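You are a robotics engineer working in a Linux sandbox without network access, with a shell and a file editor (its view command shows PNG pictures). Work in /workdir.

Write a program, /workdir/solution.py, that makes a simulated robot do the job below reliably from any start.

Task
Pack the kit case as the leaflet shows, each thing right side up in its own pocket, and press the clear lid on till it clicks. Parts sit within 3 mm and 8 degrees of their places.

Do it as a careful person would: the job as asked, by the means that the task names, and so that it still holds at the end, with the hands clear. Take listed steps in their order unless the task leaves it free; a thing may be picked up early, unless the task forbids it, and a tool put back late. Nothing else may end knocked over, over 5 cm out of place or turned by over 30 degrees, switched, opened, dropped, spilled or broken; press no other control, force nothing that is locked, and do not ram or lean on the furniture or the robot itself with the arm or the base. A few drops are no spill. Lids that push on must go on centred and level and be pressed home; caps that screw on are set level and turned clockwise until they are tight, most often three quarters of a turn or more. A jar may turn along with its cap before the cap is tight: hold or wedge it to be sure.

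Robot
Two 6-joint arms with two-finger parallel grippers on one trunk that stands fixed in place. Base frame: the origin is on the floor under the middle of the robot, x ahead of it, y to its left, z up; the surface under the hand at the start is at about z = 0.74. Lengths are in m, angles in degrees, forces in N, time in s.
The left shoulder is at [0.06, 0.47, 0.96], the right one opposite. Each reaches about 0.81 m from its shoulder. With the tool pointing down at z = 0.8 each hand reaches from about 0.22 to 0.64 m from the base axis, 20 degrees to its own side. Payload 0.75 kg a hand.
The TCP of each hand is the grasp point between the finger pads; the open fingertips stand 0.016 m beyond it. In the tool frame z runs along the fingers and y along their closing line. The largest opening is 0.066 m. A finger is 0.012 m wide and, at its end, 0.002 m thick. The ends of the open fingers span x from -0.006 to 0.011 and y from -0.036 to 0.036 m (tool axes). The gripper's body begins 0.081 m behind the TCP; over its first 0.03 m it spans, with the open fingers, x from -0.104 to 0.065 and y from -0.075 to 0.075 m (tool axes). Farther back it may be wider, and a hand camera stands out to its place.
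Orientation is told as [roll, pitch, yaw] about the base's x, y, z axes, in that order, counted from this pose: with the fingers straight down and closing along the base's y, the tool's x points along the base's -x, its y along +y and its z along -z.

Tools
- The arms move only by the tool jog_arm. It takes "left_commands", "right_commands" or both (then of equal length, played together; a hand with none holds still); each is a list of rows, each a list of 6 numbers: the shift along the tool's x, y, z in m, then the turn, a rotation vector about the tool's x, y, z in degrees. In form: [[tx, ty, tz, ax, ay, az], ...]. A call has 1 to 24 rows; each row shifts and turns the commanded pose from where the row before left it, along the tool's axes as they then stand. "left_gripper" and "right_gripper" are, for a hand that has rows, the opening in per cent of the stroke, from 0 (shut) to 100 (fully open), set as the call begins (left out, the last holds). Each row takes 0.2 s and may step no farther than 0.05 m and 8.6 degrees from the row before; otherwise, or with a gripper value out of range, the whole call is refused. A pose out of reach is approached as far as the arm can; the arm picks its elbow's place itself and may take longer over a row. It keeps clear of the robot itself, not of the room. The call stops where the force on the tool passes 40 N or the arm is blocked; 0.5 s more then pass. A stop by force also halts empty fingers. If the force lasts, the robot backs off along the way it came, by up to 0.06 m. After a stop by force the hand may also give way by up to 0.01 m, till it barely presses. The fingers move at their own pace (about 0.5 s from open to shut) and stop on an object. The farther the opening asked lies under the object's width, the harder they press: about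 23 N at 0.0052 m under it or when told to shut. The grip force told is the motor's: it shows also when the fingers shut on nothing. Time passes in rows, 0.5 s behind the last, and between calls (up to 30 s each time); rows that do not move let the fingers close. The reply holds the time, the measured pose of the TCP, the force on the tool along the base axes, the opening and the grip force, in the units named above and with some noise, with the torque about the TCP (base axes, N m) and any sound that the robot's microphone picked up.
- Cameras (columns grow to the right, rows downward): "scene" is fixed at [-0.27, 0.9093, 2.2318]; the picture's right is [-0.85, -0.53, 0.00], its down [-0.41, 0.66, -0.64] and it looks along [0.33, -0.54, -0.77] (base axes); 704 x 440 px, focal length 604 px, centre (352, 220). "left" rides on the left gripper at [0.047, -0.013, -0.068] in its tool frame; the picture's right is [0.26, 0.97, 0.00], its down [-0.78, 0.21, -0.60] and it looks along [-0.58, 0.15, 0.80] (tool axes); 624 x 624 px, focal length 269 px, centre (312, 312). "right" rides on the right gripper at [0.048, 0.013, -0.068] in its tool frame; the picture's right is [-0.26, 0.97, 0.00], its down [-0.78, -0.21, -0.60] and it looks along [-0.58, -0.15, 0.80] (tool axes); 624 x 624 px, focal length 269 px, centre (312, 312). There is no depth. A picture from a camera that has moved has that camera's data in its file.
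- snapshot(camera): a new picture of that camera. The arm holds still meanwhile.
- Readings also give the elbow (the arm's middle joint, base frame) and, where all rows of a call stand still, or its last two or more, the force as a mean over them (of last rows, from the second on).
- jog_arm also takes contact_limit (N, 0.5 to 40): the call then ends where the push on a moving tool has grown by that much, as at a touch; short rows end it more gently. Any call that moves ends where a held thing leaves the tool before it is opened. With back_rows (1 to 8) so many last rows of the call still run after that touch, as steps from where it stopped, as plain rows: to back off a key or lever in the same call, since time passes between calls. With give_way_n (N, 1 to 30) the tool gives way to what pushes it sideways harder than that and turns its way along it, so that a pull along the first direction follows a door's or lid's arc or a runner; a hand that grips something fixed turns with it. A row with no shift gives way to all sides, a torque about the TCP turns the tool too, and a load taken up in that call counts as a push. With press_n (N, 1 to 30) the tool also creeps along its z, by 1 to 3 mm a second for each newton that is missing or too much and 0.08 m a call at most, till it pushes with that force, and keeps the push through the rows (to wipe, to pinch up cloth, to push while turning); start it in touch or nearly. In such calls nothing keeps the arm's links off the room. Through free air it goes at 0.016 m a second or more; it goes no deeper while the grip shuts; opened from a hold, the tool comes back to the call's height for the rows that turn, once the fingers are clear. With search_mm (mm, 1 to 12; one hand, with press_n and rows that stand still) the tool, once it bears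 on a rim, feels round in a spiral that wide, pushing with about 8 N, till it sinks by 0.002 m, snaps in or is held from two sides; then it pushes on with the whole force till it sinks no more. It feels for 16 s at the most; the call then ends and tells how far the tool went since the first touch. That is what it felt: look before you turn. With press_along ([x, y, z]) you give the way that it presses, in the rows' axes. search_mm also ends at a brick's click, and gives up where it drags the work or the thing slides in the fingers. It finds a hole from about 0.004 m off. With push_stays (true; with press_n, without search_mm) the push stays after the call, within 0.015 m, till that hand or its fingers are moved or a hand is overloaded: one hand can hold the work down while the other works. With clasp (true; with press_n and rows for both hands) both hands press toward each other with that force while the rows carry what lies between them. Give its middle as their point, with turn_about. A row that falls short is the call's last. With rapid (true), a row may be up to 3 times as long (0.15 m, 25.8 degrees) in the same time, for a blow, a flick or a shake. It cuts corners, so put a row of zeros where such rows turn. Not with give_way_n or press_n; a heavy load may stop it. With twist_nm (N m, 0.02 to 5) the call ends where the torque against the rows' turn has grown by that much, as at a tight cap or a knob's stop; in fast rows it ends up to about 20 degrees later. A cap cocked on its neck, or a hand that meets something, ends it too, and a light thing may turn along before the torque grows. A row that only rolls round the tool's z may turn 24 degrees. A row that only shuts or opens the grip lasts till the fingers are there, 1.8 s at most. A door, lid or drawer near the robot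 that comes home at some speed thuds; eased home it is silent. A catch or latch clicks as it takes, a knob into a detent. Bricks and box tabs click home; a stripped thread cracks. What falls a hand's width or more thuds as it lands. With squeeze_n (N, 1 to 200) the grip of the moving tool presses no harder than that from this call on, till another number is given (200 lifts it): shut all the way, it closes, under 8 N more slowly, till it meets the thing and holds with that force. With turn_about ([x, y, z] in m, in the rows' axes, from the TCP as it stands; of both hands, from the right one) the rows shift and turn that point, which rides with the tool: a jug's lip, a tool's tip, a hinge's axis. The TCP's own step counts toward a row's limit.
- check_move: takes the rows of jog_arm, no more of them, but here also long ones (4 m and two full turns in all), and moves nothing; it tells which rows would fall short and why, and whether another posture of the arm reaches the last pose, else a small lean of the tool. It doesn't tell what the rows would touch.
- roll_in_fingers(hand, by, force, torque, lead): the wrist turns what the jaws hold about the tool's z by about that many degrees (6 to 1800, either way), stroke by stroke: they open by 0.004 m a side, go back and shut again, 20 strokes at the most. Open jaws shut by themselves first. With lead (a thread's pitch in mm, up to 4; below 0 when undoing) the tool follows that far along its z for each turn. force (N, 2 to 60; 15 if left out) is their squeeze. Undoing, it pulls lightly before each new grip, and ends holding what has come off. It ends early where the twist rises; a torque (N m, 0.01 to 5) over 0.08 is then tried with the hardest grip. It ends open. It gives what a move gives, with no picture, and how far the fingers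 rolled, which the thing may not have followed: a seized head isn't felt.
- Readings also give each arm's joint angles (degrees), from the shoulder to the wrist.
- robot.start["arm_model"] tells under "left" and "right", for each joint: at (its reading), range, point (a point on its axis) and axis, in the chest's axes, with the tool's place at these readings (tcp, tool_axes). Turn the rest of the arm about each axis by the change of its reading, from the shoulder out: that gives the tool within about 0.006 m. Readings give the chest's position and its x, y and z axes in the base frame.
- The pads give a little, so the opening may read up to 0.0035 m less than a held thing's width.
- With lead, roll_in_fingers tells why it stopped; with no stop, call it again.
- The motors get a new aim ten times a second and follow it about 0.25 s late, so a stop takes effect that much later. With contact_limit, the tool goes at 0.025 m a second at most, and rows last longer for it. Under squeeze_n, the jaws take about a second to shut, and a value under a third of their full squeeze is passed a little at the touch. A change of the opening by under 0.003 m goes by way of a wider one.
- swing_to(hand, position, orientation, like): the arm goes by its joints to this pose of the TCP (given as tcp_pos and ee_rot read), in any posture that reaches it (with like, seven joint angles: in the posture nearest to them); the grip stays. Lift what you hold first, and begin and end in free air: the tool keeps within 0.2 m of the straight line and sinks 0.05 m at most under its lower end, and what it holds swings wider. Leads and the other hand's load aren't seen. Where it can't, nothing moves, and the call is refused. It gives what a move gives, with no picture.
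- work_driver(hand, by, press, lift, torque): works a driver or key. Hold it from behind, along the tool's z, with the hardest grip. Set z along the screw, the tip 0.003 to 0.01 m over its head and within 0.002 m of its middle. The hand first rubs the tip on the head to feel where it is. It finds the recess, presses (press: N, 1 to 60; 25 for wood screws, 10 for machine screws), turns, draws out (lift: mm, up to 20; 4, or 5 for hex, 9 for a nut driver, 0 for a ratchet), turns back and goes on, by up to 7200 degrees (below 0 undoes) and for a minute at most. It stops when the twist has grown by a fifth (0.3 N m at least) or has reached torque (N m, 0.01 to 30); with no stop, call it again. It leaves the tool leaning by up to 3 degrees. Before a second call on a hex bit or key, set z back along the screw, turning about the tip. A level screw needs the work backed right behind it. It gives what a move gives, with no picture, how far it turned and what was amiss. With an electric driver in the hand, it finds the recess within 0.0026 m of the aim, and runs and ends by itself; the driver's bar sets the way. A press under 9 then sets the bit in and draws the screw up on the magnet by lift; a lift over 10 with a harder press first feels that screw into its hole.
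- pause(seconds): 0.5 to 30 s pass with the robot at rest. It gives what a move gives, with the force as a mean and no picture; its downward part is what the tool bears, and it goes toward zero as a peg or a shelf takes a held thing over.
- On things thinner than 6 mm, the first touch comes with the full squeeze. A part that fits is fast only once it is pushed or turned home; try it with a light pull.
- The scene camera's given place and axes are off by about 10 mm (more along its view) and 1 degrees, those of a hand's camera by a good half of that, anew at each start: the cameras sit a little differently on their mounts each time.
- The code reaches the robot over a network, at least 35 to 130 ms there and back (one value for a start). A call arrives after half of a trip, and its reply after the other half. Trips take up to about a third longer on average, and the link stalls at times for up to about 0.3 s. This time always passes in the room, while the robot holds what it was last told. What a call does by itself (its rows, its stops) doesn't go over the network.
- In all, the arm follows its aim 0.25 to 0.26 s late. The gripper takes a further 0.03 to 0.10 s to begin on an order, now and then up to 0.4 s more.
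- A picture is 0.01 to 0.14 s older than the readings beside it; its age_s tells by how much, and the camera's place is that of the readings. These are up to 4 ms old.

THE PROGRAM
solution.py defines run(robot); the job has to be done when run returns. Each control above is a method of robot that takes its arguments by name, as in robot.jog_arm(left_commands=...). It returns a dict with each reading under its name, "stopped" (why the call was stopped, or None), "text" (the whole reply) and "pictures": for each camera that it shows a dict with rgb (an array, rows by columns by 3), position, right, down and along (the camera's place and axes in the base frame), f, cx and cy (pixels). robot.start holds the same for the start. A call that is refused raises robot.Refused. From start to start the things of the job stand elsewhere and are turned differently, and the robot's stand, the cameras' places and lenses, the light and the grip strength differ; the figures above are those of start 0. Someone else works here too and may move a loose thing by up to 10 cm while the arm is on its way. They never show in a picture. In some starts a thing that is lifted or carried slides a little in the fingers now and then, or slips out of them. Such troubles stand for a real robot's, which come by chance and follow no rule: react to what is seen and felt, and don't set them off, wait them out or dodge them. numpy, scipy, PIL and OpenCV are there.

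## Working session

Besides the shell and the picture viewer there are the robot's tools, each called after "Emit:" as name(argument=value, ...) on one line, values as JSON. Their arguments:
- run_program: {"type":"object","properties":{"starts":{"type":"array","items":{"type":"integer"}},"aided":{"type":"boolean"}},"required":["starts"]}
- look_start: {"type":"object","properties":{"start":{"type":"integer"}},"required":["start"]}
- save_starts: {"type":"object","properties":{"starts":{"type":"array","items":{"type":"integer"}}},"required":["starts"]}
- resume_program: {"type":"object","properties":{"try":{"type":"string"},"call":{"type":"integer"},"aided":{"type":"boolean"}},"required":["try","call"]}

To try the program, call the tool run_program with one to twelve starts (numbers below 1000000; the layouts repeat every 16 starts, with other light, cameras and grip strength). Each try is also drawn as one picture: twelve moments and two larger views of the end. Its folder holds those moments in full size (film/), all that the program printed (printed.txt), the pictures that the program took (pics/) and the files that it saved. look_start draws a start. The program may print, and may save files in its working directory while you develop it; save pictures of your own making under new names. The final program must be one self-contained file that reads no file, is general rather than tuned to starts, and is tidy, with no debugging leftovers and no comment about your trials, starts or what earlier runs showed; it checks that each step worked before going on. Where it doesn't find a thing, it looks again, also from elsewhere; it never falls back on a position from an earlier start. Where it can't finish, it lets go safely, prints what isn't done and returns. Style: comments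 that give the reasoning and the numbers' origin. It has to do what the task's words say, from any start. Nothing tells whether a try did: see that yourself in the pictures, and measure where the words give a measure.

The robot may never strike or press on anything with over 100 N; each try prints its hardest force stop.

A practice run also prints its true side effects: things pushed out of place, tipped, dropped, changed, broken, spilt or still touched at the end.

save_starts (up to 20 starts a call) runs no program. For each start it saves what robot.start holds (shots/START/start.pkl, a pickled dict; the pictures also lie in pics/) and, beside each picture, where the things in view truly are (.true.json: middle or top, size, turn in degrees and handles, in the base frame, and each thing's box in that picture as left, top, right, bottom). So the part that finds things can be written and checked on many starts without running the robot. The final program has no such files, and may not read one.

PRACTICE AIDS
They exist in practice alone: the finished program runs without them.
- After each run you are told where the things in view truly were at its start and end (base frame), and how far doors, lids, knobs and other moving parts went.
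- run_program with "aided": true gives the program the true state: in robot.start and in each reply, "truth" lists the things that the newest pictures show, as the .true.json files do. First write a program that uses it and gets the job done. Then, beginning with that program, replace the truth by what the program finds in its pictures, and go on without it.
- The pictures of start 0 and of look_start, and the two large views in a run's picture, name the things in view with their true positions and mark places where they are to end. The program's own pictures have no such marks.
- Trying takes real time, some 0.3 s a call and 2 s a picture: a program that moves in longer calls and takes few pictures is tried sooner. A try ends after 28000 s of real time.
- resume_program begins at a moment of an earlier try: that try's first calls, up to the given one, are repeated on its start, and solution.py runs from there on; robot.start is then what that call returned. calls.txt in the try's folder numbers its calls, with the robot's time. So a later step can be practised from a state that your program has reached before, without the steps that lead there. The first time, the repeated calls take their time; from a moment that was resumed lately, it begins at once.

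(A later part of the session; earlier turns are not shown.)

```bash
cd /workdir; cat dev/src/60_scene.py dev/src/70_plan.py
```

```text
# ---------------------------------------------------------------- what stands where

class Part:
    def __init__(self, kind, place):
        self.kind, self.place = kind, place

    @property
    def points(self):
        return carry(self.place, body_points(self.kind))


def lid_bodies(lid, height=LID_HEIGHT):
    """The lid's box up to a height (the band alone hides anything), and its handle."""
    handle = [corners(LID.length, LID.width, z) for z in (LID_HEIGHT, LID.height)]
    return [carry(lid, np.r_[corners(*TRAY, 0), corners(*TRAY, height)]), carry(lid, np.vstack(handle))]


class Terrain:
    """The height of whatever stands on the table, widened by ever larger margins."""
    MARGINS = np.array([0, 2, 4, 8, 16]) * MM

    def __init__(self, bodies, leaflet, strange):
        self.heights = np.full(MAP_SIZE[::-1], TABLE, np.float32)
        for points in sorted(bodies, key=lambda points: points[:, 2].max()):
            fill(self.heights, points, float(points[:, 2].max()))
        if leaflet is not None:
            ramp = np.zeros_like(self.heights)
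            back = LEAFLET_SLOPE * np.sin(LEAFLET_LEAN)
            for start in np.arange(0, back, MAP_CELL):
                fill(ramp, carry(leaflet, corners(back - start, LEAFLET_WIDTH, 0, ((back + start) / 2, 0))),
                     TABLE + (start + MAP_CELL) / np.tan(LEAFLET_LEAN))
            self.heights = np.maximum(self.heights, ramp)
        self.maps = [cv2.dilate(self.heights, disc(margin)) for margin in self.MARGINS]
        # What is neither mat nor known is taken to be as tall as the tallest thing on the bench.
        self.wary = np.maximum(self.maps[-1], np.where(strange, TABLE + 0.075, 0))

    @staticmethod
    def _over(chart, points):
        cells = np.clip(to_cells(points) + 0.5, 0, np.array(MAP_SIZE) - 1).astype(int)
        return (points[..., 2] - chart[cells[..., 1], cells[..., 0]]).min(-1)

    def headroom(self, points):
        """How far sets of points are above all things, with the widest margin."""
        return self._over(self.wary, points)

    def crowding(self, points):
        """A cost for sets of points that grows as they come near to things, till they touch."""
        costs = (np.inf, 6, 2, 0.6, 0.2)
        total = sum(np.where(self._over(chart, points) < 0.5 * MM, cost, 0) for chart, cost in zip(self.maps, costs))
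        return total + 0.3 * (self.headroom(points) < 0)


class Scene:
    def __init__(self):
        self.case, self.lid, self.leaflet, self.loose = Case(), None, None, []
        self.closed = False                            # whether the lid has clicked home
        self.bare = np.zeros(MAP_SIZE[::-1], bool)     # where nothing but mat and known things was seen
        self.strange = np.zeros(MAP_SIZE[::-1], bool)  # where something large and unknown was seen

    def note(self, part):
        if part.kind is LID:
            self.lid = part
        else:
            self.loose.append(part)

    def forget(self, part):
        if part.kind is LID:
            self.lid = None
        else:
            self.loose.remove(part)

    @property
    def next_kind(self):
        return next((pocket.kind for pocket in self.case.pockets if not pocket.filled), LID)

    def next_pocket(self, kind):
        """Of like pockets the farthest is filled first, so that the hand need not reach over the others."""
        return max((pocket for pocket in self.case.pockets if pocket.kind is kind),
                   key=lambda pocket: (not pocket.filled, reach_to(self.seat(pocket))))

    def seat(self, pocket):
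        """Where the foot of a pocket's part belongs."""
        return self.case.place @ raised(pocket.place, -POCKET_DEPTH)

    def goal(self, kind):
        return raised(self.case.place, TRAY_RIM - FOAM_TOP) if kind is LID else self.seat(self.next_pocket(kind))

    def case_body(self):
        return carry(self.case.place, np.r_[corners(*TRAY, 0), corners(*TRAY, TABLE - FOAM_TOP)])

    def packed_bodies(self, skip=(), full=False):
        return [carry(self.seat(pocket), body_points(pocket.kind)).clip([-9, -9, FOAM_TOP], 9)
                for pocket in self.case.pockets if (pocket.filled or full) and pocket not in skip]

    def bodies(self, skip=(), lid_height=BAND_HIGH):
        """All but the case itself and the parts to skip, as convex sets of points."""
        found = [part.points for part in self.loose if part not in skip] + self.packed_bodies(skip)
        if self.lid is not None:
            box, handle = lid_bodies(self.lid.place, lid_height)
            found += [box, handle] if self.lid not in skip else [box] * (lid_height == LID_HEIGHT)
        return found

    def terrain(self, skip=(), full=False):
        """As things stand, or with the case full."""
        bodies = self.bodies(skip, LID_HEIGHT) + [self.case_body()] + self.packed_bodies(full=full)
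        return Terrain(bodies, self.leaflet, self.strange)

    def check_pocket(self, pocket, views):
        """Sees whether its part sits in a pocket; one that stands proud of it counts as loose.

        A seated part scores 0.6 or more, an empty pocket 0.35 at most.
        """
        kind, seat = pocket.kind, self.seat(pocket)
        shown = steep_views(views, [view.without(self.packed_bodies([pocket]), 1) for view in views], seat[:3, 3])
        if len(shown[0]) < 2:
            return
        yaw = DEG * (not kind.round)
        seated = fit_part(kind, *shown, seat, [MM, MM, MM, DEG, DEG, yaw], (3, 2, 2), POCKET_DEPTH)
        proud = best_fit(kind, *shown, seat, [3 * MM, 3 * MM, 4 * MM, 8 * DEG, 8 * DEG, 2 * yaw], grid(0, 0, (4, 8, 12)), POCKET_DEPTH)
        scores = [fit.share * (likeness(kind, *shown, fit.place) or 0) for fit in (seated, proud)]
        pocket.filled, pocket.content = scores[0] > 0.42, inverse(self.case.place) @ seated.place
        if difference(seat, proud.place)[2] > 3 * MM and proud.closeness > seated.closeness + 0.1 and scores[1] > 0.35:
            pocket.filled = False
            self.loose.append(Part(kind, proud.place))
        if not pocket.filled or scores[0] < .55: note('   pocket', kind.name, pocket.filled, *scores, seated.closeness, proud.closeness, difference(seat, proud.place)[:3] / MM)  # dev

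    def take_stock(self, views, held=None):
        """Finds the leaflet, the lid and all parts that are still to be packed, but for one of the kind held."""
        self.loose, self.lid = [], None
        for pocket in self.case.pockets:
            if pocket.tried:
                self.check_pocket(pocket, views)
        masks = [view.without(self.bodies(), 2) for view in views]

        def explain(bodies):
            masks[:] = [view.without(bodies, 2, mask) for view, mask in zip(views, masks)]

        def beside_case():
            return [view.without([self.case_body()], 2, mask) for view, mask in zip(views, masks)]

        def missing(kind):
            return (sum(pocket.kind is kind and not pocket.filled for pocket in self.case.pockets) + (kind is RING)
                    - sum(part.kind is kind for part in self.loose) - (kind is held))

        def found(kind, places):
            parts = [Part(kind, place) for place in places]
            self.loose += parts
            explain([part.points for part in parts])

        if self.leaflet is None:
            self.leaflet = search_leaflet(views, beside_case())
        if self.leaflet is not None:
            explain([leaflet_points(self.leaflet)])
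        lid = held is not LID and search_lid(views, beside_case())
        if lid:
            self.lid = Part(LID, levelled(lid.place, TABLE))
            explain(lid_bodies(self.lid.place, BAND_HIGH))
        # Plain colours first: what they explain can no longer be taken for a part of a like colour.
        for kind in (RED, BLUE, BROWN, PACK, TIN, BALL, SEAT, LUBE, KNOB, VIAL, RING, LEG):
            if missing(kind) > 0:
                found(kind, [place for _, place in search_parts(kind, views, beside_case(), missing(kind))])
        note('   stock', [(k.name, missing(k)) for k in (RED, BLUE, BROWN, PACK, TIN, BALL, SEAT, LUBE, KNOB, VIAL, RING, LEG) if missing(k)])  # dev
        masks = beside_case()
        mat, weight = mosaic(views, masks, [view.painted(MAT) for view in views], TABLE)
        known = np.zeros(MAP_SIZE[::-1], np.uint8)
        for points in self.bodies() + [self.case_body()]:
            fill(known, points, 1)
        known = cv2.dilate(known, disc(8 * MM)) > 0
        self.bare = known | ((mat > 0.4) & (weight > 0.01))
        self.strange = cv2.morphologyEx((~self.bare & (weight > 0.01)).astype(np.uint8), cv2.MORPH_OPEN, disc(12 * MM)) > 0

    def free_spots(self, terrain, radius):
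        """Places on a 3 cm grid with that much bare mat all round them."""
        room = cv2.distanceTransform((self.bare & (terrain.heights < TABLE + MM)).astype(np.uint8), cv2.DIST_L2, 5)
        step = int(0.03 / MAP_CELL)
        return [from_cells(column, row) for row, column in np.argwhere(room[::step, ::step] * MAP_CELL > radius) * step]


# ---------------------------------------------------------------- choosing a grasp
# Far places are reached only with the fingers leaning outward. A part keeps the lean that it was
# taken with, so one lean has to suit both ends; where none does, it is set down on the way.

PAD = np.array([3, 0, 10]) * MM  # the spot on the pads that is put on the part: 6 mm from the tips
TILTS = np.arange(-30, 56, 5) * DEG
HOVER = 0.05                     # over a grasp: high enough to see under the part that is held
SPARE_AT_PICK, SPARE_AT_RELEASE = 14 * MM, 5 * MM  # opening beyond the part's width
LEAST_DEPTH = 4.5 * MM           # a foot that reads so deep is in its pocket, not on the lip
RELAY_COST = 3


def grip_height(kind):
    """Of PAD over the part's foot: near the top, as the lower half sinks into the pocket."""
    if kind is BALL:
        return kind.height / 2
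    return kind.height - (11 * MM if kind is LID else 6 * MM + 0.35 * (kind.height - 22 * MM))


def sink_depth(grasps):
    """How deep a part can go into its pocket while the fingertips stay 1.5 mm over the foam."""
    tips = carry(grasps, np.array([(x, 0, FINGER[0, 0]) for x in FINGER[0, 1:3]]))[..., 2].min(-1)
    return np.minimum(tips - 1.5 * MM, POCKET_DEPTH - MM)


def opening(kind, spare):
    return min(kind.width + spare, FULL_GAP)


def ways_of(kind):
    """The ways to hold a part, each the tool's pose in its frame, and a cost for each."""
    shifts = [0.0] if kind.length < 0.06 or kind is LID else [0.0, -15 * MM]  # a long one may be taken nearer by
    tilt, shift = (a.ravel() for a in np.meshgrid(TILTS, shifts))
    grasps = pose(np.outer(shift, [1, 0, 0]) + [0, 0, grip_height(kind)], hand_rotation(0 * tilt, tilt)) @ pose(-PAD)
    return grasps, (tilt / (45 * DEG)) ** 2 + (shift != 0) * 1.0


def turns_of(kind, rolls=(0,)):
    """The turns that leave a part as it is, each rolled about the grip, and a cost for each.

    The pads square up a part that they meet rolled, so it ends up in the fingers all the same.
    """
    heading, roll = (a.ravel() * DEG for a in np.meshgrid(np.arange(0, 360, 10 if kind.round else 180), rolls))
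    grip = pose([0, 0, grip_height(kind)])
    rolled = grip @ pose(rotation=turn(np.outer(roll, [1, 0, 0]))) @ inverse(grip)
    return pose(rotation=about_z(heading)) @ rolled, np.abs(roll) / DEG * 0.7


def grasp_costs(arm, tools, terrain, gap, slack):
    """How awkward each of the tool poses is; infinite where out of reach or in something's way."""
    q = arm.joints_for(tools)
    room = np.minimum(leeway(arm.side, q), leeway(arm.side, arm.joints_for(raised(tools, HOVER)))) + slack
    costs = np.full(room.shape, np.inf)
    fine = room > 0
    # A hand that looks outward has its camera on the free side and its wrist far from any end.
    costs[fine] = (terrain.crowding(carry(tools[fine], gripper_points(gap))) + 3 / (1 + room[fine] / (2 * DEG)) ** 1.5
                   + 0.2 * q[fine][:, 5] ** 2 + 0.5 * q[fine][:, 3] ** 2 + (35 * DEG / q[fine][:, 2]) ** 4)
    return costs


def best_turns(arms, terrain, kind, places, grasps, spare, slack=0.0, rolls=(0,)):
    """By arm and grasp, the least cost of that grasp at a place, and the turn that has it."""
    turns, turn_costs = turns_of(kind, rolls)
    tools = places @ turns @ grasps[:, None]
    costs = turn_costs + np.array([grasp_costs(arm, tools, terrain, opening(kind, spare), slack) for arm in arms])
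    return costs.min(2), turns[costs.argmin(2)]


def picks(arms, terrain, part, grasps):
    rolls = (0,) if part.kind.round else (0, -8, 8, -16, 16)
    return best_turns(arms, terrain, part.kind, part.place, grasps, SPARE_AT_PICK, rolls=rolls)


def soon_hemmed_in(arms, scene, part):
    """Whether a part can be taken now, but hardly once the packed parts stand in the hand's way."""
    if reach_to(part.place) < 0.66:
        return False  # so near, the hand is free to stand upright
    now, later = (picks(arms, scene.terrain([part], full), part, ways_of(part.kind)[0])[0].min() for full in (False, True))
    return later > now + 2 * RELAY_COST


class Move:
    """An arm takes a part at place @ take @ grasp and lets it go at goal @ leave @ grasp.

    spot is the goal where that is only a stop on the way.
    """

    def __init__(self, cost, arm, grasp, take, leave, spot):
        self.cost, self.arm, self.grasp = cost, arm, grasp
        self.take, self.leave, self.spot = take, leave, spot


def plan_move(arms, scene, part, direct=True):
    """The best next move of a part, to its goal (if direct) or to a spot between; else None.

    The part stands somewhere, or is a Hold, whose arm and grasp are given.
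    """
    kind, terrain, held = part.kind, scene.terrain([part]), isinstance(part, Hold)
    grasps, way_costs = ways_of(kind)
    if held:
        grasps, way_costs = np.r_[grasps, [inverse(part.grip)]], np.r_[way_costs, 0]

    def best(start, end, spot=None):
        total = start[0] + end[0] + way_costs
        k, way = np.unravel_index(total.argmin(), total.shape)
        return Move(total[k, way], arms[k], grasps[way], start[1][k, way], end[1][k, way], spot)

    short = (POCKET_DEPTH - sink_depth(grasps)) * (kind is not LID)
    costs, turns = best_turns(arms, terrain, kind, raised(scene.goal(kind), short)[:, None], grasps, SPARE_AT_RELEASE, held * DEG)
    costs[:, short > POCKET_DEPTH - LEAST_DEPTH] = np.inf
    # Setting a part in is the delicate end: the more the hand leans, the worse it sees and pushes.
    end = 1.3 * costs + (np.arccos(-grasps[:, 2, 2].clip(-1, 1)) / (22 * DEG)) ** 2, turns
    if held:
        start = np.full(costs.shape, np.inf), turns
        start[0][arms.index(part.arm), -1] = 0
    else:
        start = picks(arms, terrain, part, grasps)
    move = best(start, end)
    move.cost += 0 if direct else np.inf
    least = (start[0] + way_costs).min() + (end[0] + way_costs).min() + RELAY_COST
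    if move.cost > least + 1:
        # A part that is to wait there must leave its neighbours room to be taken.
        radius = (np.hypot(*TRAY) if kind is LID else kind.length) / 2 + (15 if kind is scene.next_kind else 40) * MM
        spots = sorted(scene.free_spots(terrain, radius),
                       key=lambda spot: max(np.linalg.norm(spot - SHOULDER[side][:2]) for side in SIDES))
        for spot in spots[:12] + spots[12:200:4]:
            for yaw in [0] if kind.round else np.arange(0, 180, 30) * DEG:
                place = level_pose(*spot, TABLE, yaw)
                between = best_turns(arms, terrain, kind, place, grasps, SPARE_AT_PICK)
                first = best(start, between, place)
                first.cost += best(between, end).cost + RELAY_COST
                if first.cost < move.cost:
                    move = first
            if move.cost < least + 2:
                break
    return move if np.isfinite(move.cost) else None


# ---------------------------------------------------------------- the way through the air

def sweep(arm, start, end, speed=0.035):
    """Joint angles that change evenly from start to end, about speed metres and 7 degrees a row."""
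    apart = np.linalg.norm(forward(arm.side, end)[:3, 3] - forward(arm.side, start)[:3, 3])
    count = int(max(np.abs(end - start).max() / (7 * DEG), apart / speed)) + 1
    return [start + (end - start) * k / count for k in range(1, count + 1)]


def route(arm, goal, terrain, points):
    """The lowest way to a tool pose that keeps points (tool axes) 15 mm above all things.

    Straight up, across, and straight down; where the leaflet juts into the sweep, or the height
    is out of reach, the arm draws in toward its shoulder on the way. If it can, it also stays
    above the tallest part, as one may have been moved into the way unseen.
    """
    def lifted(tool, level):
        tools = raised(tool, np.linspace(0, max(0, level - tool[2, 3]), 8))
        return tools[np.cumprod(leeway(arm.side, arm.joints_for(tools[1:])) > -2 * DEG).sum()]

    start, options = arm.tool, []
    for extra in np.arange(0, 0.3, 0.01):
        level = min(start[2, 3], goal[2, 3]) + extra
        ends = [lifted(end, level) for end in (start, goal)]
        first, last = (arm.joints_for(end) for end in ends)
        for draw_in in (0, 0.05, 0.12):
            stops = [first, last]
            for share in (0.15, 0.85) if draw_in else ():
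                middle = arm.true_pose(first + (last - first) * share)
                inward = (SHOULDER[arm.side] - middle[:3, 3]) * [1, 1, 0]
                middle = raised(pose(inward / np.linalg.norm(inward) * draw_in) @ middle, max(0, level - middle[2, 3]))
                stops.insert(-1, arm.joints_for(middle))
            checked = np.array([first] + [q for a, b in zip(stops, stops[1:]) for q in sweep(arm, a, b, 0.015)])
            room = leeway(arm.side, checked)
            if room.min() >= min(-3 * DEG, room[0]):
                swept = carry(arm.true_pose(checked), points)
                lack = max(15 * MM - terrain.headroom(swept).min(), 0)
                low = max(TABLE + VIAL.height + 10 * MM - swept[..., 2].min(), 0)
                options.append((round(lack + 0.1 * low, 4), extra + draw_in, lack, ends, stops))
        if any(option[0] == 0 for option in options):
            break
    _, _, lack, ends, stops = min(options, key=lambda option: option[:2], default=(0, 0, np.inf, 0, 0))
    if lack > 15 * MM:
        raise Trouble(f"the {arm.side} arm has no clear way")
    up = arm.straight(ends[0]) if ends[0][2, 3] > start[2, 3] + MM else []
    down = arm.straight(goal, start=ends[1]) if ends[1][2, 3] > goal[2, 3] + MM else []
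    return up + [q for a, b in zip(stops, stops[1:]) for q in sweep(arm, a, b)] + down
```

```bash
cd /workdir; cat dev/src/80_robot.py; cat dev/rec.py dev/e8.py dev/ld.py dev/mk.sh
```

```text
# ---------------------------------------------------------------- getting to know the scene

# Tool places (x, y, heading, tilt; degrees) for the left arm, mirrored for the right one. From
# SURVEY_HEIGHT their views overlap and cover all of the table that the arms reach.
SURVEY = ((0.30, 0.10, -60, -8), (0.44, 0.08, -10, 0), (0.58, 0.16, -15, 18), (0.58, 0.32, -10, 0),
          (0.58, 0.52, 20, 0), (0.32, 0.30, 0, -10), (0.36, 0.52, 10, -10))
SURVEY_HEIGHT = 0.94
FIRST_LOOKS = ((0.42, 0.12, -45, 0), (0.36, 0.02, -45, 0), (0.32, 0.08, -20, 10), (0.42, 0.2, -80, 5), (0.3, 0.2, -30, 10))
REST = (0.30, 0.52, 0, 0)
COARSE = (9, 7, 5, 4, 3, 2, 2)  # search widths (pixels) for an edge fit from a rough guess


def mirrored(arm, place, height):
    x, y, heading, tilt = place
    sign = 1 if arm.side == "left" else -1
    return pose([x, sign * y, height], hand_rotation(sign * heading * DEG, tilt * DEG))


def calibration_postures(arm, case, view, count):
    """Postures far apart from one another that all show the case well, clear of things behind it."""
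    draw, tries = np.random.default_rng(0).uniform, 3000
    centre = case.place[:3, 3]
    spots = np.c_[centre[:2] + draw(-0.25, 0.25, (tries, 2)), draw(0.87, 1.03, tries)]
    out = spots - SHOULDER[arm.side]
    headings = np.arctan2(out[:, 1], out[:, 0]) + draw(-110, 110, tries) * DEG
    rolls = turn(np.outer(draw(-25, 25, tries) * DEG, [1, 0, 0]))
    tools = pose(spots, hand_rotation(headings, draw(-30, 25, tries) * DEG) @ rolls)
    joints, cameras = arm.joints_for(tools), tools @ inverse(view.tool) @ view.camera
    local = carry(inverse(cameras), carry(case.place, case.outline()[::6, :3]))
    shown = sample(view.open, local[..., :2] / np.maximum(local[..., 2:], 0.004) * view.focal + view.centre) > 0
    body, far_edge = carry(tools, gripper_points(FULL_GAP)[::5]), carry(case.place, corners(*TRAY, 0))[:, 0].max()
    good = np.flatnonzero((leeway(arm.side, joints) > 8 * DEG) & (shown.mean(1) > 0.8)
                          & (body[..., 2].min(1) > TABLE + 0.11) & (body[..., 0].max(1) < far_edge + 0.05))
    sight = cameras[good, :3, 3] - centre
    good = good[np.argsort((sight ** 2).sum(1) / sight[:, 2])[:max(60, len(good) // 2)]]  # near and steep
    chosen = [arm.joints]
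    for _ in range(min(count, len(good))):
        apart = np.linalg.norm((joints[good, None] - np.array(chosen)) * [3, 2, 2, 2, 2, 1], axis=2).min(1)
        chosen.append(joints[good[apart.argmax()]])
    return chosen[1:]


def moving_points(arm):
    """Points on the gripper and under its load, in tool axes."""
    if arm.hold is None:
        return gripper_points(FULL_GAP)
    return np.vstack([gripper_points(arm.hold.kind.width), arm.hold.underside])


class Bench:
    """Both arms, and what they know of the table. One arm works while the other rests aside."""

    def __init__(self, robot):
        self.arms = {side: Arm(robot, side) for side in SIDES}
        self.scene = Scene()
        self.working = None

    @property
    def hold(self):
        return self.arms["left"].hold or self.arms["right"].hold

    def travel(self, arm, goal):
        """Takes the arm and what it holds to a tool pose, over all things. Empty fingers open wide."""
        if self.working is not arm:
            self.rest()
        self.working = arm
        arm.follow(route(arm, goal, self.scene.terrain(), moving_points(arm)), None if arm.hold else FULL_GAP)
        if np.linalg.norm(arm.tool[:3, 3] - goal[:3, 3]) > 25 * MM:
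            raise Trouble(f"the {arm.side} arm did not get to its place")

    def rest(self):
        if self.working is not None:
            self.travel(self.working, mirrored(self.working, REST, 1.02))
            self.working = None

    def calibrate(self):
        """Shows each arm the case from many postures, then the table; returns views of the table."""
        case, calibration, views = self.scene.case, Calibration(self.arms), []
        case.place = None
        for arm in self.arms.values():
            arm.errors = np.zeros(18)

        def swing(arm, q):
            arm.follow(sweep(arm, arm.joints, q))

        def sight(arm):
            view = look(arm)
            fit = None if case.place is None else case.fit(view, case.place, ROUGH_CASE, COARSE)
            if fit is None or fit.share < 0.6 or fit.hits < 80:
                fit = case.search(view)
            if fit is not None:
                case.place = fit.place if case.place is None else case.place
                calibration.add(view, fit)
                calibration.solve(case)
                view.update()
                return view

        for arm in self.arms.values():
            swing(arm, arm.joints_for(mirrored(arm, REST, 1.02)))
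        for arm in self.arms.values():
            for place in FIRST_LOOKS:
                swing(arm, arm.joints_for(mirrored(arm, place, 1.0)))
                view = sight(arm)
                if view:
                    break
            else:
                raise Trouble(f"the {arm.side} hand does not find the case")
            own, postures = [view], calibration_postures(arm, case, view, 10)
            while postures:
                swing(arm, postures.pop(np.argmin([np.abs(q - arm.joints).max() for q in postures])))
                own.append(sight(arm))
            own = [view for view in own if view]
            around = carry(case.place, rectangle(0.33, 0.24, TABLE - FOAM_TOP, 5 * MM)[:, :3])
            pixels = [view.project(around)[None] for view in own]
            arm.mat_colour = np.median(np.vstack([sample(view.rgb, at)[sample(view.open, at) > 0]
                                                  for view, at in zip(own, pixels)]), 0)
            views += own[::3]
            for place in SURVEY:
                swing(arm, arm.joints_for(mirrored(arm, place, SURVEY_HEIGHT)))
                views.append(look(arm))
                fit = case.fit(views[-1], case.place, ROUGH_CASE / 5, (4, 3, 2, 2))
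                if fit.hits > 150 and fit.share > 0.6:
                    calibration.add(views[-1], fit)
            calibration.solve(case)
            swing(arm, arm.joints_for(mirrored(arm, REST, 1.02)))
        for view in views:
            view.update()
        return views

    def survey(self):
        """Looks over the whole table anew, from all the places that are clear."""
        views, terrain = [], self.scene.terrain()
        for arm in sorted(self.arms.values(), key=lambda arm: arm is not self.working):
            for place in SURVEY:
                tool = mirrored(arm, place, SURVEY_HEIGHT + 0.06 * bool(arm.hold and arm.hold.kind is LID))
                if leeway(arm.side, arm.joints_for(tool)) > -2 * DEG and terrain.headroom(carry(tool, moving_points(arm))) > 0:
                    self.travel(arm, tool)
                    view = look(arm)
                    view.open = view.without(arm.hold.hides(view) if arm.hold else [], 4)
                    views.append(view)
        self.find_case(views)
        self.scene.take_stock(views, self.hold and self.hold.kind)

    def find_case(self, views):
        case = self.scene.case
        outline = case.outline()

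        def fit_at(place):
            case.place = levelled(place, FOAM_TOP)
            masks = [view.without(self.scene.packed_bodies(), 2) for view in views]
            return Fit(views, masks, lambda eye: outline, case.place, ON_TABLE, (5, 3, 2, 2))

        fit = fit_at(case.place)
        note('find_case', fit.hits, fit.share)  # dev
        if fit.share < 0.5:
            guesses = [found.place for found in map(case.search, views) if found]
            fit = max([fit] + [fit_at(guess) for guess in guesses], key=lambda fit: fit.hits)
            note('find_case again', len(guesses), fit.hits, fit.share)  # dev
        case.place = levelled(fit.place, FOAM_TOP)


# ---- development only: keeps every view and reply
import pickle, time, sys, traceback
LOG = {'views': [], 'moves': [], 'notes': []}
_look = look
def look(arm, *a, **k):
    v = _look(arm, *a, **k)
    LOG['views'].append(dict(tag=sys._getframe(1).f_code.co_name, side=arm.side, joints=v.joints, gap=v.gap, errors=arm.errors.copy(),
        mount=arm.read_mount, png=cv2.imencode('.png', v.rgb)[1], time=arm.reply['time'], state=STATE()))
    v.index = len(LOG['views']) - 1
    return v
STATE = lambda: None
_follow = Arm.follow
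def follow(self, path, *a, **k):
    q0 = self.joints; b = self.bias.copy()
    r = True
    try: _follow(self, path, *a, **k)
    except Trouble: note('STOP', self.reply['stopped'], self.reply['text'][:300]); raise
    LOG['moves'].append(dict(side=self.side, q0=q0, want=path[-1], got=self.joints, n=len(path), bias=b, time=self.reply['time'], ok=r,
        force=self.reply[self.side + '_force'], gap=self.gap, by=sys._getframe(2).f_code.co_name))
Arm.follow = follow
_notes = open('notes.txt', 'w')
def note(*a):
    print(*['[' + ' '.join('%.1f' % v for v in x.ravel()) + ']' if isinstance(x, np.ndarray) else '%.2f' % x if isinstance(x, (float, np.floating)) else x for x in a], file=_notes, flush=True)
def dump():
    pickle.dump(LOG, open('log.pkl', 'wb'))

def run(robot):
    global STATE
    snap, last = robot.snapshot, {}
    class R:
        def __getattr__(s, k): return getattr(robot, k)
        def snapshot(s, **k): r = snap(**k); last['truth'] = r.get('truth'); return r
    try:
        p = Packer(R()); sc = p.scene
        def STATE():
            f = sys._getframe(2); d = dict(case=sc.case.place, filled=[k.filled for k in sc.case.pockets], loose=[(k.kind.name, k.place) for k in sc.loose], lid=sc.lid and sc.lid.place, truth=last.get('truth'))
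            L = f.f_locals
            if p.hold: d['hold'] = (p.hold.kind.name, p.hold.grip)
            if 'part' in L: d['part'] = (L['part'].kind.name, L['part'].place)
            if 'mouth' in L: d['mouth'] = L['mouth']
            LOG['errors'] = {s: a.errors for s, a in p.arms.items()}; LOG['mat'] = {s: a.mat_colour for s, a in p.arms.items()}; LOG['leaflet'] = sc.leaflet
            if not sc.loose and not any(d['filled']): LOG['case'] = sc.case.place
            return d
        LOG['truth'] = robot.start.get('truth')
        p.pack(); p.rest(); note('DONE', p.arms['left'].reply['time'], p.arms['right'].reply['time'])
    except Exception as e: note(traceback.format_exc()); print('exception', e)
    dump()
import sys;sys.path.insert(0,'/workdir/dev')
from lib import *
import lib;lib.note=lambda *a:None
def wrapped(a,p=2*np.pi): return (a+p/2)%p-p/2
import lib,pickle,glob,time
np.set_printoptions(precision=2,suppress=True,linewidth=200)
class _A(Arm):
    def __init__(s,side,mount,errors): s.side,s.read_mount,s.errors=side,mount,errors
def load(run,start): return pickle.load(open(f'/workdir/runs/{int(run):03d}_start{start}/log.pkl','rb'))
def view(L,i,final=True):
    d=L['views'][i];v=View.__new__(View);v.arm=_A(d['side'],d['mount'],L['errors'][d['side']] if final and 'errors' in L else d['errors'])
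    v.joints=d['joints'];v.rgb=cv2.imdecode(d['png'],1);v.focal=269.1;v.centre=np.array([311.5,311.5]);v.gap=d['gap'];v._paints={};v.arm.mat_colour=L.get('mat',{}).get(d['side']);v.index=i;v.update();v.d=d;return v
def sheet(ims,cols,out='/tmp/a.png',size=None):
    if size: ims=[cv2.resize(i,size,interpolation=cv2.INTER_AREA if size[0]<i.shape[1] else cv2.INTER_CUBIC) for i in ims]
    ims=list(ims)+[np.zeros_like(ims[0])]*(-len(ims)%cols)
    cv2.imwrite(out,np.vstack([np.hstack(ims[i:i+cols]) for i in range(0,len(ims),cols)])[...,::-1])
def label(im,t): im=im.copy();cv2.putText(im,str(t),(4,18),0,.6,(255,0,255),2);return im
def masked(v,m=None):
    im=v.rgb.copy();c,_=cv2.findContours(v.open if m is None else m,cv2.RETR_LIST,cv2.CHAIN_APPROX_NONE);cv2.drawContours(im,c,-1,(0,255,0),1);return im
def old(run,tags,L):
    out=[]
    for l in pickle.load(open(f'/workdir/runs/{run:03d}_start0/log.pkl','rb')):
        if l['tag'] in tags:
            m=[d['mount'] for d in L['views'] if d['side']==l['h']][0]
            out.append(View(_A(l['h'],m,L['errors'][l['h']]),l['pic'],l['rd'][l['h']+'_finger_gap']))
    return out
KINDS={'red switch box':RED,'brown switch box':BROWN,'blue switch box':BLUE,'white controller pack':PACK,'purple ball':BALL,'black ball seat':SEAT,'cable tin':TIN,'tenting leg':LEG,'brass knob':KNOB,'screw vial':VIAL,'lube pot':LUBE}
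import json
def truth(s,L=None):
    T=[]
    for k in (s%16,(s-116)%16+116):
      for f in sorted(glob.glob(f'/workdir/shots/{k}/pics/*.true.json')):
        d=json.load(open(f));T+=(d if isinstance(d,list) else d.get('things',d))
    if L: T+=L['truth'] or []
    if L and 'scene' in L: T+=L['scene'].get('truth') or []
    U=[]
    for t in T:
        if not any(u['name']==t['name'] and np.abs(np.subtract(u['centre'],t['centre'])).max()<.006 for u in U):U.append(t)
    return U
def true_parts(s,L):
    T=truth(s,L);c=[t for t in T if t['name']=='kit case'][0]
    W=L['case']@inverse(level_pose(*c['centre'][:2],FOAM_TOP,c['yaw']*DEG))
    return [(KINDS[t['name']],W@level_pose(*t['centre'][:2],TABLE,t['yaw']*DEG+(np.pi/2 if 'pack' in t['name'] else 0))) for t in T if t['name'] in KINDS]
def crop(v,P,kind,size=130,draw=True,span=1.1,im=None):
    c=carry(P,[[0,0,kind.height/2]])[0];u=v.project(c);r=max(kind.length,kind.height*1.2)*span/np.linalg.norm(c-v.camera[:3,3])*269*.75
    k=size/2/r;M=np.array([[k,0,size/2-k*u[0]],[0,k,size/2-k*u[1]]]);o=cv2.warpAffine(v.rgb if im is None else im,M,(size,size),flags=cv2.INTER_CUBIC)
    if draw:
        for p in v.project(carry(P,part_outline(kind,(inverse(P)@v.camera)[:3,3])[:,:3]))@M[:,:2].T+M[:,2]:
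            x,y=p.round().astype(int)
            if 0<=x<size and 0<=y<size:o[y,x]=(255,0,255)
    return o
def visible(v,P,kind,far=.3):
    X=carry(P,body_points(kind));return sample(v.open,v.project(X)[None]).all() and np.linalg.norm(P[:2,3]-v.camera[:2,3])<far
KN={k.name:k for k in vars(lib).values() if isinstance(k,Kind)}
def subject(v):
    st=v.d['state']
    if 'hold' in st: return KN[st['hold'][0]],v.tool@st['hold'][1]
    if 'part' in st: return KN[st['part'][0]],st['part'][1]
cd /workdir; cat dev/src/*.py > dev/lib.py; cat dev/lib.py "$@" > solution.py; python -m py_compile solution.py
```

```bash
cd /workdir; cat dev/src/90_job.py
```

```text
# ---------------------------------------------------------------- a part in the fingers

class Hold:
    """A part in an arm's fingers; grip is its pose in the tool's frame."""

    def __init__(self, arm, kind, grip):
        self.arm, self.kind, self.grip = arm, kind, grip
        self.seated_grip = grip  # as it was when the part last came to rest in the fingers
        self.bad = False         # whether this grasp has failed to set the part in

    @property
    def place(self):
        return self.arm.tool @ self.grip

    @property
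    def firm(self):
        """Whether the fingers stand as far apart as the part is wide; the pads give 1.5 mm."""
        return abs(self.arm.gap + 1.5 * MM - self.kind.width) < 4 * MM

    @property
    def underside(self):
        """Points all over its foot, in tool axes."""
        sizes = TRAY if self.kind is LID else (self.kind.length, self.kind.width)
        return carry(self.grip, grid(*(np.linspace(-0.5, 0.5, int(size / 0.02) + 2) * size / MM for size in sizes), 0))

    def hides(self, view):
        place = view.tool @ self.grip
        if self.kind is not LID:
            return [carry(place, body_points(self.kind))]
        foot = corners(TRAY[0] - LID_WALL, TRAY[1] - LID_WALL, (BAND_LOW + BAND_HIGH) / 2)
        block = grid(*[(-2, 2)] * 3)
        return lid_bodies(place)[1:] + [carry(place, np.r_[a + block, b + block]) for a, b in zip(foot, np.roll(foot, 1, 0))]

    def tool_at(self, place):
        return place @ inverse(self.grip)

    def measure(self, view, sunk=0.0):
        """Sees how the part lies in the fingers. It settles by 0.3 mm; if more, it has slid along the pads."""
        if not self.firm:
            raise Trouble(f"the {self.kind.name} has slipped out")
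        kind, shown, expected = self.kind, ([view], [view.open]), view.tool @ self.seated_grip
        yaw = 0.3 * DEG * (not kind.round)
        fit = fit_part(kind, *shown, expected, [0.3 * MM, 0.3 * MM, 0.3 * MM, 0.2 * DEG, 0.4 * DEG, yaw], (2, 2), sunk)
        slid = best_fit(kind, *shown, expected, [3 * MM, 0.5 * MM, 3 * MM, 0.3 * DEG, 4 * DEG, yaw],
                        grid((-3, 0, 3), 0, (-6, -3, 0, 3)), sunk)
        a, b = difference(expected, fit.place), difference(expected, slid.place)  # dev
        note('   hand', view.index, fit.seen, fit.closeness, np.r_[a[:3] / MM, a[4] / DEG], '|', slid.closeness, np.r_[b[:3] / MM, b[4] / DEG], 'gap', self.arm.gap / MM)  # dev
        if slid.closeness > fit.closeness + 0.2:
            note('   SLID')  # dev
            fit, self.seated_grip = slid, inverse(view.tool) @ slid.place
        self.grip = inverse(view.tool) @ fit.place

    def line_up(self, mouth):
        """Sets the wrist so that the shoulder alone, sinking, takes the foot through the mouth.

        The wrist's short lever places the part to 0.5 mm; shoulder and elbow come to rest 1 to
        3 mm off. On an arc of one joint it does not matter where that joint comes to rest.
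        """
        arm = self.arm
        joints = [1, 3, 4] if self.kind.round else [1, 3, 4, 5]
        levers = np.array([0, 0, 0, 0.17, 0.2, (TRAY[0] if self.kind is LID else self.kind.length) / 2])
        for _ in range(3):
            q = arm.joints

            def miss(values):
                q[joints] = values
                return difference(mouth, arm.true_pose(q) @ self.grip)[[0, 1, 2, 5]][:len(joints)] / MM

            q[joints] = least_squares(miss, q[joints], method="lm").x
            change = np.clip(q - arm.joints, -4 * DEG, 4 * DEG)
            note('   line', (change * levers / MM)[3:], (self.place[2, 3] - mouth[2, 3]) / MM)  # dev
            off = np.abs(change) * levers
            if np.linalg.norm(off) < 0.7 * MM:
                break
            arm.follow([arm.joints + change * (off > 0.2 * MM)])

    def sink(self, drop):
        """Lowers the foot by the shoulder alone."""
        arm = self.arm
        change = np.eye(6)[1] * drop / np.linalg.norm((self.place[:3, 3] - SHOULDER[arm.side])[:2])
        arm.follow([arm.joints + change * share for share in (0.4, 0.7, 1)], free=False)

    def bear(self, aim, lead, radius=0.0):
        """The shoulder leans on the foot while the wrist takes it over the aim, or once round it.

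        lead is how far the foot would sink if free; blocked, each millimetre pushes with 0.8 N.
        """
        arm, q = self.arm, self.arm.joints
        if arm.command is None:
            arm.anchor()
        middle, width = arm.dead_band(q)
        _, axes, points = chain(arm.side, q)
        slopes = np.cross(axes, self.place[:3, 3] - points)
        angles = np.arange(11) * 45 * DEG
        around = np.c_[np.cos(angles), np.sin(angles), 0 * angles] * np.c_[[0.7] + [1] * 8 + [0.5, 0]]
        off = np.r_[(aim - self.place)[:2, 3], 0 if self.kind.round else difference(self.place, aim)[5]]
        wrist = np.linalg.solve(np.c_[slopes[3:, :2], axes[3:, 2]].T, (off + (radius * around if radius else np.zeros((3, 3)))).T).T
        commands = np.tile(backward(arm.side, arm.command), (len(wrist), 1))
        commands[:, 1] = q[1] + middle[1] + width[1] - lead / slopes[1, 2]
        ways = np.sign(np.diff(wrist, axis=0, prepend=0) if radius else wrist) * [1, 1, 0]
        ways[-1] = 0
        commands[:, 3:] = q[3:] + middle[3:] + wrist + ways * width[3:]
        arm.send(commands)


# ---------------------------------------------------------------- the job

class Packer(Bench):
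    def sight(self, part, views):
        """Corrects a loose part's place from close views of it."""
        masks = [view.without(self.scene.bodies([part]), 2) for view in views]
        lean = 3 * DEG * (lean_of(part.place) > DEG)
        doubt = ON_TABLE * [1, 1, 1, 0, 0, not part.kind.round] + [0, 0, 0, lean, lean, 0]
        fit = best_fit(part.kind, views, masks, part.place, doubt, grid(*[(-4, 0, 4)] * 2, 0))
        d = difference(part.place, fit.place)  # dev
        note('   sight', views[-1].index, fit.hits, fit.share, likeness(part.kind, views[:1], [views[0].open], fit.place), d[:3] / MM, d[5] / DEG)  # dev
        if fit.share < 0.45:
            raise Trouble(f"the {part.kind.name} is not where it was")
        part.place = fit.place

    def take(self, move, part):
        arm, kind = move.arm, part.kind
        self.travel(arm, raised(part.place @ move.take @ move.grasp, kind.height - grip_height(kind) + 22 * MM))
        views = [look(arm)]
        self.sight(part, views)
        for _ in range(2):
            arm.reach(part.place @ move.take @ move.grasp, 2 * MM, opening(kind, SPARE_AT_PICK))
            views.append(look(arm))
            self.sight(part, views)
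            off = (arm.tool - part.place @ move.take @ move.grasp)[:3, 3]
            if abs(off[2]) < 1.5 * MM and np.linalg.norm(off) < 3 * MM:
                break
        arm.set_gap(0)
        # Closing squares the part up between the pads, but leaves its height and its place along them.
        view = look(arm)
        squared = view.tool @ inverse(move.grasp)
        off = difference(squared, part.place @ level_pose(0, 0, 0, yaw_of(move.take)))
        guess = squared @ small_move(off * [1, 0, 1, 0, 1, 0])
        doubt = [MM, MM, 0.3 * MM, 0.5 * DEG, 0.3 * DEG, DEG * (not kind.round)]
        fit = best_fit(kind, [view], [view.open], guess, doubt, grid((-2, 0, 2), 0, 0))
        d = difference(guess, fit.place)  # dev
        note('   off', off[:3] / MM, 'held', view.index, fit.seen, fit.closeness, d[:3] / MM, d[3:] / DEG, 'gap', arm.gap / MM)  # dev
        hold = Hold(arm, kind, inverse(view.tool) @ fit.place)
        if not hold.firm:
            raise Trouble(f"the fingers did not get the {kind.name}")
        arm.hold = hold
        self.scene.forget(part)

    def bring(self, hold, place):
        self.travel(hold.arm, hold.tool_at(place))
        view = look(hold.arm)
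        hold.measure(view)
        return view

    def let_go(self, hold, spare):
        hold.arm.set_gap(opening(hold.kind, spare))
        hold.arm.hold = None
        hold.arm.go(raised(hold.arm.tool, HOVER))

    def set_down(self, hold, place):
        arm = hold.arm
        view = self.bring(hold, raised(place, 0.025))
        sizes = TRAY if hold.kind is LID else (hold.kind.length, hold.kind.width)
        around = view.project(carry(place, rectangle(sizes[0] + 10 * MM, sizes[1] + 10 * MM, 0, 3 * MM)[:, :3]))[None]
        shown = sample(view.without(hold.hides(view), 3), around) > 0
        note('   spot', view.index, shown.sum(), sample(view.painted(MAT), around)[shown].mean())  # dev
        if shown.sum() > 10 and sample(view.painted(MAT), around)[shown].mean() < 0.25:
            raise Trouble(f"the spot for the {hold.kind.name} is not free")
        arm.go(hold.tool_at(raised(place, -MM)), 0.008, free=False)
        for _ in range(2):
            if hold.place[2, 3] > TABLE + 1.5 * MM:
                arm.go(raised(arm.tool, TABLE - 2 * MM - hold.place[2, 3]), free=False)
        note('   down', (hold.place[2, 3] - TABLE) / MM)  # dev
        if hold.place[2, 3] > TABLE + 6 * MM:
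            raise Trouble(f"something is under the {hold.kind.name}")
        arm.relax()
        self.scene.note(Part(hold.kind, levelled(hold.place, TABLE)))
        self.let_go(hold, SPARE_AT_PICK)

    def sight_case(self, views, hold=None):
        """The case's pose as close views show it."""
        case, through_lid = self.scene.case, bool(hold) and hold.kind is LID
        own = case.outline()

        def outline(eye):
            """Under the lid no pocket is open, but the packed parts show through it."""
            parts = [(pocket.content, part_outline(pocket.kind, carry(inverse(pocket.content), [eye])[0]))
                     for pocket in case.pockets if through_lid]
            return np.vstack([own] + [moved(place, edges[edges[:, 2] > POCKET_DEPTH]) for place, edges in parts])

        hidden = [] if through_lid else self.scene.bodies()
        masks = [view.without(hidden + (hold.hides(view) if hold else []), 3) for view in views]
        doubt = [3 * MM, 3 * MM, MM, 0.3 * DEG, 0.3 * DEG, DEG]
        fit = Fit(views, masks, outline, case.place, doubt, COARSE)
        if fit.share < 0.45:  # it may have been nudged
            fit = max([fit] + [Fit(views, masks, outline, case.place @ pose(shift), doubt, COARSE)
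                               for shift in grid(*[(-6, 0, 6)] * 2, 0)], key=lambda fit: fit.hits)
        d = difference(case.place, fit.place)  # dev
        note('   case', views[-1].index, fit.hits, fit.share, d[:3] / MM, d[3:] / DEG)  # dev
        if fit.share < 0.33:
            raise Trouble("the case is not where it was")
        case.place = levelled(fit.place, FOAM_TOP)
        return fit.place

    def enter(self, hold, in_case):
        """Brings the foot well into a mouth, given in the case's frame; returns the mouth as last seen.

        The bevels guide a foot in from 2 mm off under a push of 5 to 10 N. On the lip a foot reads
        up to 3 mm deep, as the foam and the arm give.
        """
        arm, kind = hold.arm, hold.kind
        views = [self.bring(hold, raised(self.scene.case.place @ in_case, 0.04))]
        mouth = self.sight_case(views, hold) @ in_case

        def depth():
            return -difference(mouth, hold.place)[2]

        for attempt, shift in enumerate([(0, 0), (0, 0), (2, 0), (-2, 0), (0, 2), (0, -2)]):
            for _ in range(3):
                off = difference(raised(mouth, 5 * MM), hold.place)
                if abs(off[2]) > 2.5 * MM or np.linalg.norm(off[:2]) > 3 * MM:
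                    arm.go(hold.tool_at(raised(mouth, 5 * MM)))
            views = views[:attempt == 0] + [look(arm)]
            hold.measure(views[-1])
            if lean_of(inverse(mouth) @ hold.place) > 3 * DEG:  # it has turned in the fingers
                arm.go(hold.tool_at(raised(mouth, 5 * MM)))
            mouth = self.sight_case(views, hold) @ in_case
            aim = mouth @ pose(grid(*shift, 0)[0])
            inside = np.clip(sink_depth(inverse(hold.grip)) - MM, LEAST_DEPTH, 6 * MM)
            hold.line_up(aim)
            hold.sink(4 * MM - depth())
            note('   sink', difference(mouth, hold.place)[:3] / MM, arm.reply[arm.side + '_force'], 'inside', inside / MM)  # dev
            stage = -1  # dev
            for lead, radius in ((6, 0), (7, 0), (6, 1.5), (13, 0)):
                if depth() < inside:
                    hold.bear(aim, lead * MM, radius * MM)
                    stage += 1  # dev
                    note('   bear', stage, difference(mouth, hold.place)[:3] / MM, arm.reply[arm.side + '_force'])  # dev
            if depth() >= inside:
                arm.relax()
                hold.measure(look(arm), depth() + MM)
                note('   ATTEMPT', kind.name, attempt, stage, depth() / MM)  # dev
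                if depth() >= inside - 1.5 * MM:
                    return mouth
        hold.bad = True
        raise Trouble(f"the {kind.name} does not go in")

    def insert(self, hold, leave, pocket):
        arm, kind = hold.arm, hold.kind
        pocket.tried = True
        mouth = self.enter(hold, pocket.place @ leave)
        deepest = sink_depth(inverse(hold.grip))
        if difference(mouth, hold.place)[2] > 2 * MM - deepest:
            arm.go(hold.tool_at(raised(mouth, -deepest)), 0.004, free=False)
        note('   deep', difference(mouth, hold.place)[:3] / MM, deepest / MM)  # dev
        pocket.filled = True
        self.let_go(hold, SPARE_AT_RELEASE)
        view = look(arm)
        seat = self.sight_case([view]) @ raised(pocket.place, -POCKET_DEPTH)
        shown = [view], [view.without(self.scene.bodies([pocket]), 2)]
        fit = fit_part(kind, *shown, seat, [1.5 * MM, 1.5 * MM, 0.5 * MM, 0.5 * DEG, 0.5 * DEG, 2 * DEG * (not kind.round)],
                       (4, 3, 2, 2), POCKET_DEPTH)
        d = difference(seat, fit.place)  # dev
        note('   check', view.index, fit.seen, fit.share, fit.closeness, d[:3] / MM, d[3:] / DEG)  # dev
        if fit.share < 0.5 or np.linalg.norm(difference(seat, fit.place)[:3]) > 2.5 * MM:
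            raise Trouble(f"the {kind.name} does not seem to sit in its pocket")

    def put_lid_on(self, hold, leave):
        """Sets the lid round the foam and presses till it clicks, which takes 8 to 15 N."""
        arm = hold.arm
        arm.sounds = ""
        mouth = self.enter(hold, leave)
        for force in (8, 13, 18, 25):
            if "snap" not in arm.sounds:
                arm.command = None
                arm.call(arm.robot.jog_arm, **{arm.side + "_commands": [[0] * 6] * 10}, press_n=force,
                         press_along=(-arm.tool[2, :3]).tolist())
                note('   press', force, difference(mouth, hold.place) / np.repeat([MM, DEG], 3), arm.reply[arm.side + '_force'], arm.sounds)  # dev
        if "snap" not in arm.sounds:
            hold.bad = True
            raise Trouble("the lid does not click")
        arm.relax()
        self.scene.closed = True
        self.scene.note(Part(LID, self.scene.goal(LID)))
        self.let_go(hold, SPARE_AT_PICK)
        look(arm)  # dev

    def back_off(self):
        """Lifts the working hand clear. It keeps a part that it holds well, and lets go of all else."""
        arm = self.working
        if arm is not None:
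            arm.relax()
            if not (arm.hold and arm.hold.firm):
                arm.hold = None
                arm.set_gap(min(arm.gap + 10 * MM, FULL_GAP))
            arm.go(raised(arm.tool, 0.04))

    def choose(self):
        """The part to take next, and how: the leaflet's next, unless another has to be moved first."""
        scene, arms = self.scene, list(self.arms.values())
        kind = scene.next_kind
        for part in scene.loose:
            if part.kind not in (kind, RING) and soon_hemmed_in(arms, scene, part):
                move = plan_move(arms, scene, part, direct=False)
                if move:
                    return move, part
        parts = [part for part in scene.loose + [scene.lid] if part and part.kind is kind]
        plans = [(move, part) for part in parts for move in [plan_move(arms, scene, part)] if move]
        if plans:
            return min(plans, key=lambda plan: plan[0].cost)
        for part in parts:
            for other in sorted(scene.loose, key=lambda other: np.linalg.norm((other.place - part.place)[:2, 3]))[:3]:
                move = other.kind not in (kind, RING) and plan_move(arms, scene, other, direct=False)
                if move and np.isfinite(picks(arms, scene.terrain([part, other]), part, ways_of(kind)[0])[0].min()):
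                    return move, other
        raise Trouble(f"no {kind.name} is in {'reach' if parts else 'sight'}")

    def advance(self):
        """Does the next step of the leaflet, or takes a part a stage nearer to its place."""
        scene = self.scene
        if self.hold is None:
            move, part = self.choose()
            note(part.kind.name, move.arm.side, 'tilt', round(np.arcsin(move.grasp[0, 2]) / DEG), 'cost', move.cost, 'relay' * (move.spot is not None), part.place[:2, 3] / MM, 't', max(a.reply['time'] for a in self.arms.values()))  # dev
            self.take(move, part)
        hold = self.hold
        move = plan_move(list(self.arms.values()), scene, hold, direct=hold.kind is scene.next_kind and not hold.bad)
        if move is None:
            raise Trouble(f"there is no place in reach for the {hold.kind.name}")
        note('   move', move.cost, move.spot is not None and move.spot[:2, 3] / MM, 'J', move.arm.joints_for(hold.tool_at((scene.goal(hold.kind) if move.spot is None else move.spot) @ move.leave)) / DEG)  # dev
        if move.spot is not None:
            self.set_down(hold, move.spot @ move.leave)
        elif hold.kind is LID:
            self.put_lid_on(hold, move.leave)
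        else:
            self.insert(hold, move.leave, scene.next_pocket(hold.kind))
            if scene.next_kind is LID:
                self.survey()  # all must be right before the lid locks it in

    def pack(self):
        """Works through the leaflet; after any trouble it takes stock and goes on from what it finds."""
        for last in (False, False, True):
            try:
                self.scene.take_stock(self.calibrate())
                break
            except Trouble as trouble:
                note('TROUBLE', trouble)  # dev
                if last:
                    raise
        note('found', len(self.scene.loose), self.scene.lid is not None, self.scene.leaflet is not None)  # dev
        tries, unsure = Counter(), False
        while not self.scene.closed:
            step = sum(pocket.filled for pocket in self.scene.case.pockets)
            tries[step] += 1
            try:
                if unsure:
                    self.back_off()
                    self.survey()
                    unsure = False
                self.advance()
            except Trouble as trouble:
                note('TROUBLE', trouble)  # dev
                dump()  # dev
                unsure = True
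                if tries[step] >= 5:
                    raise
            if tries[step] > 12:
                raise Trouble("the work does not get on")
```

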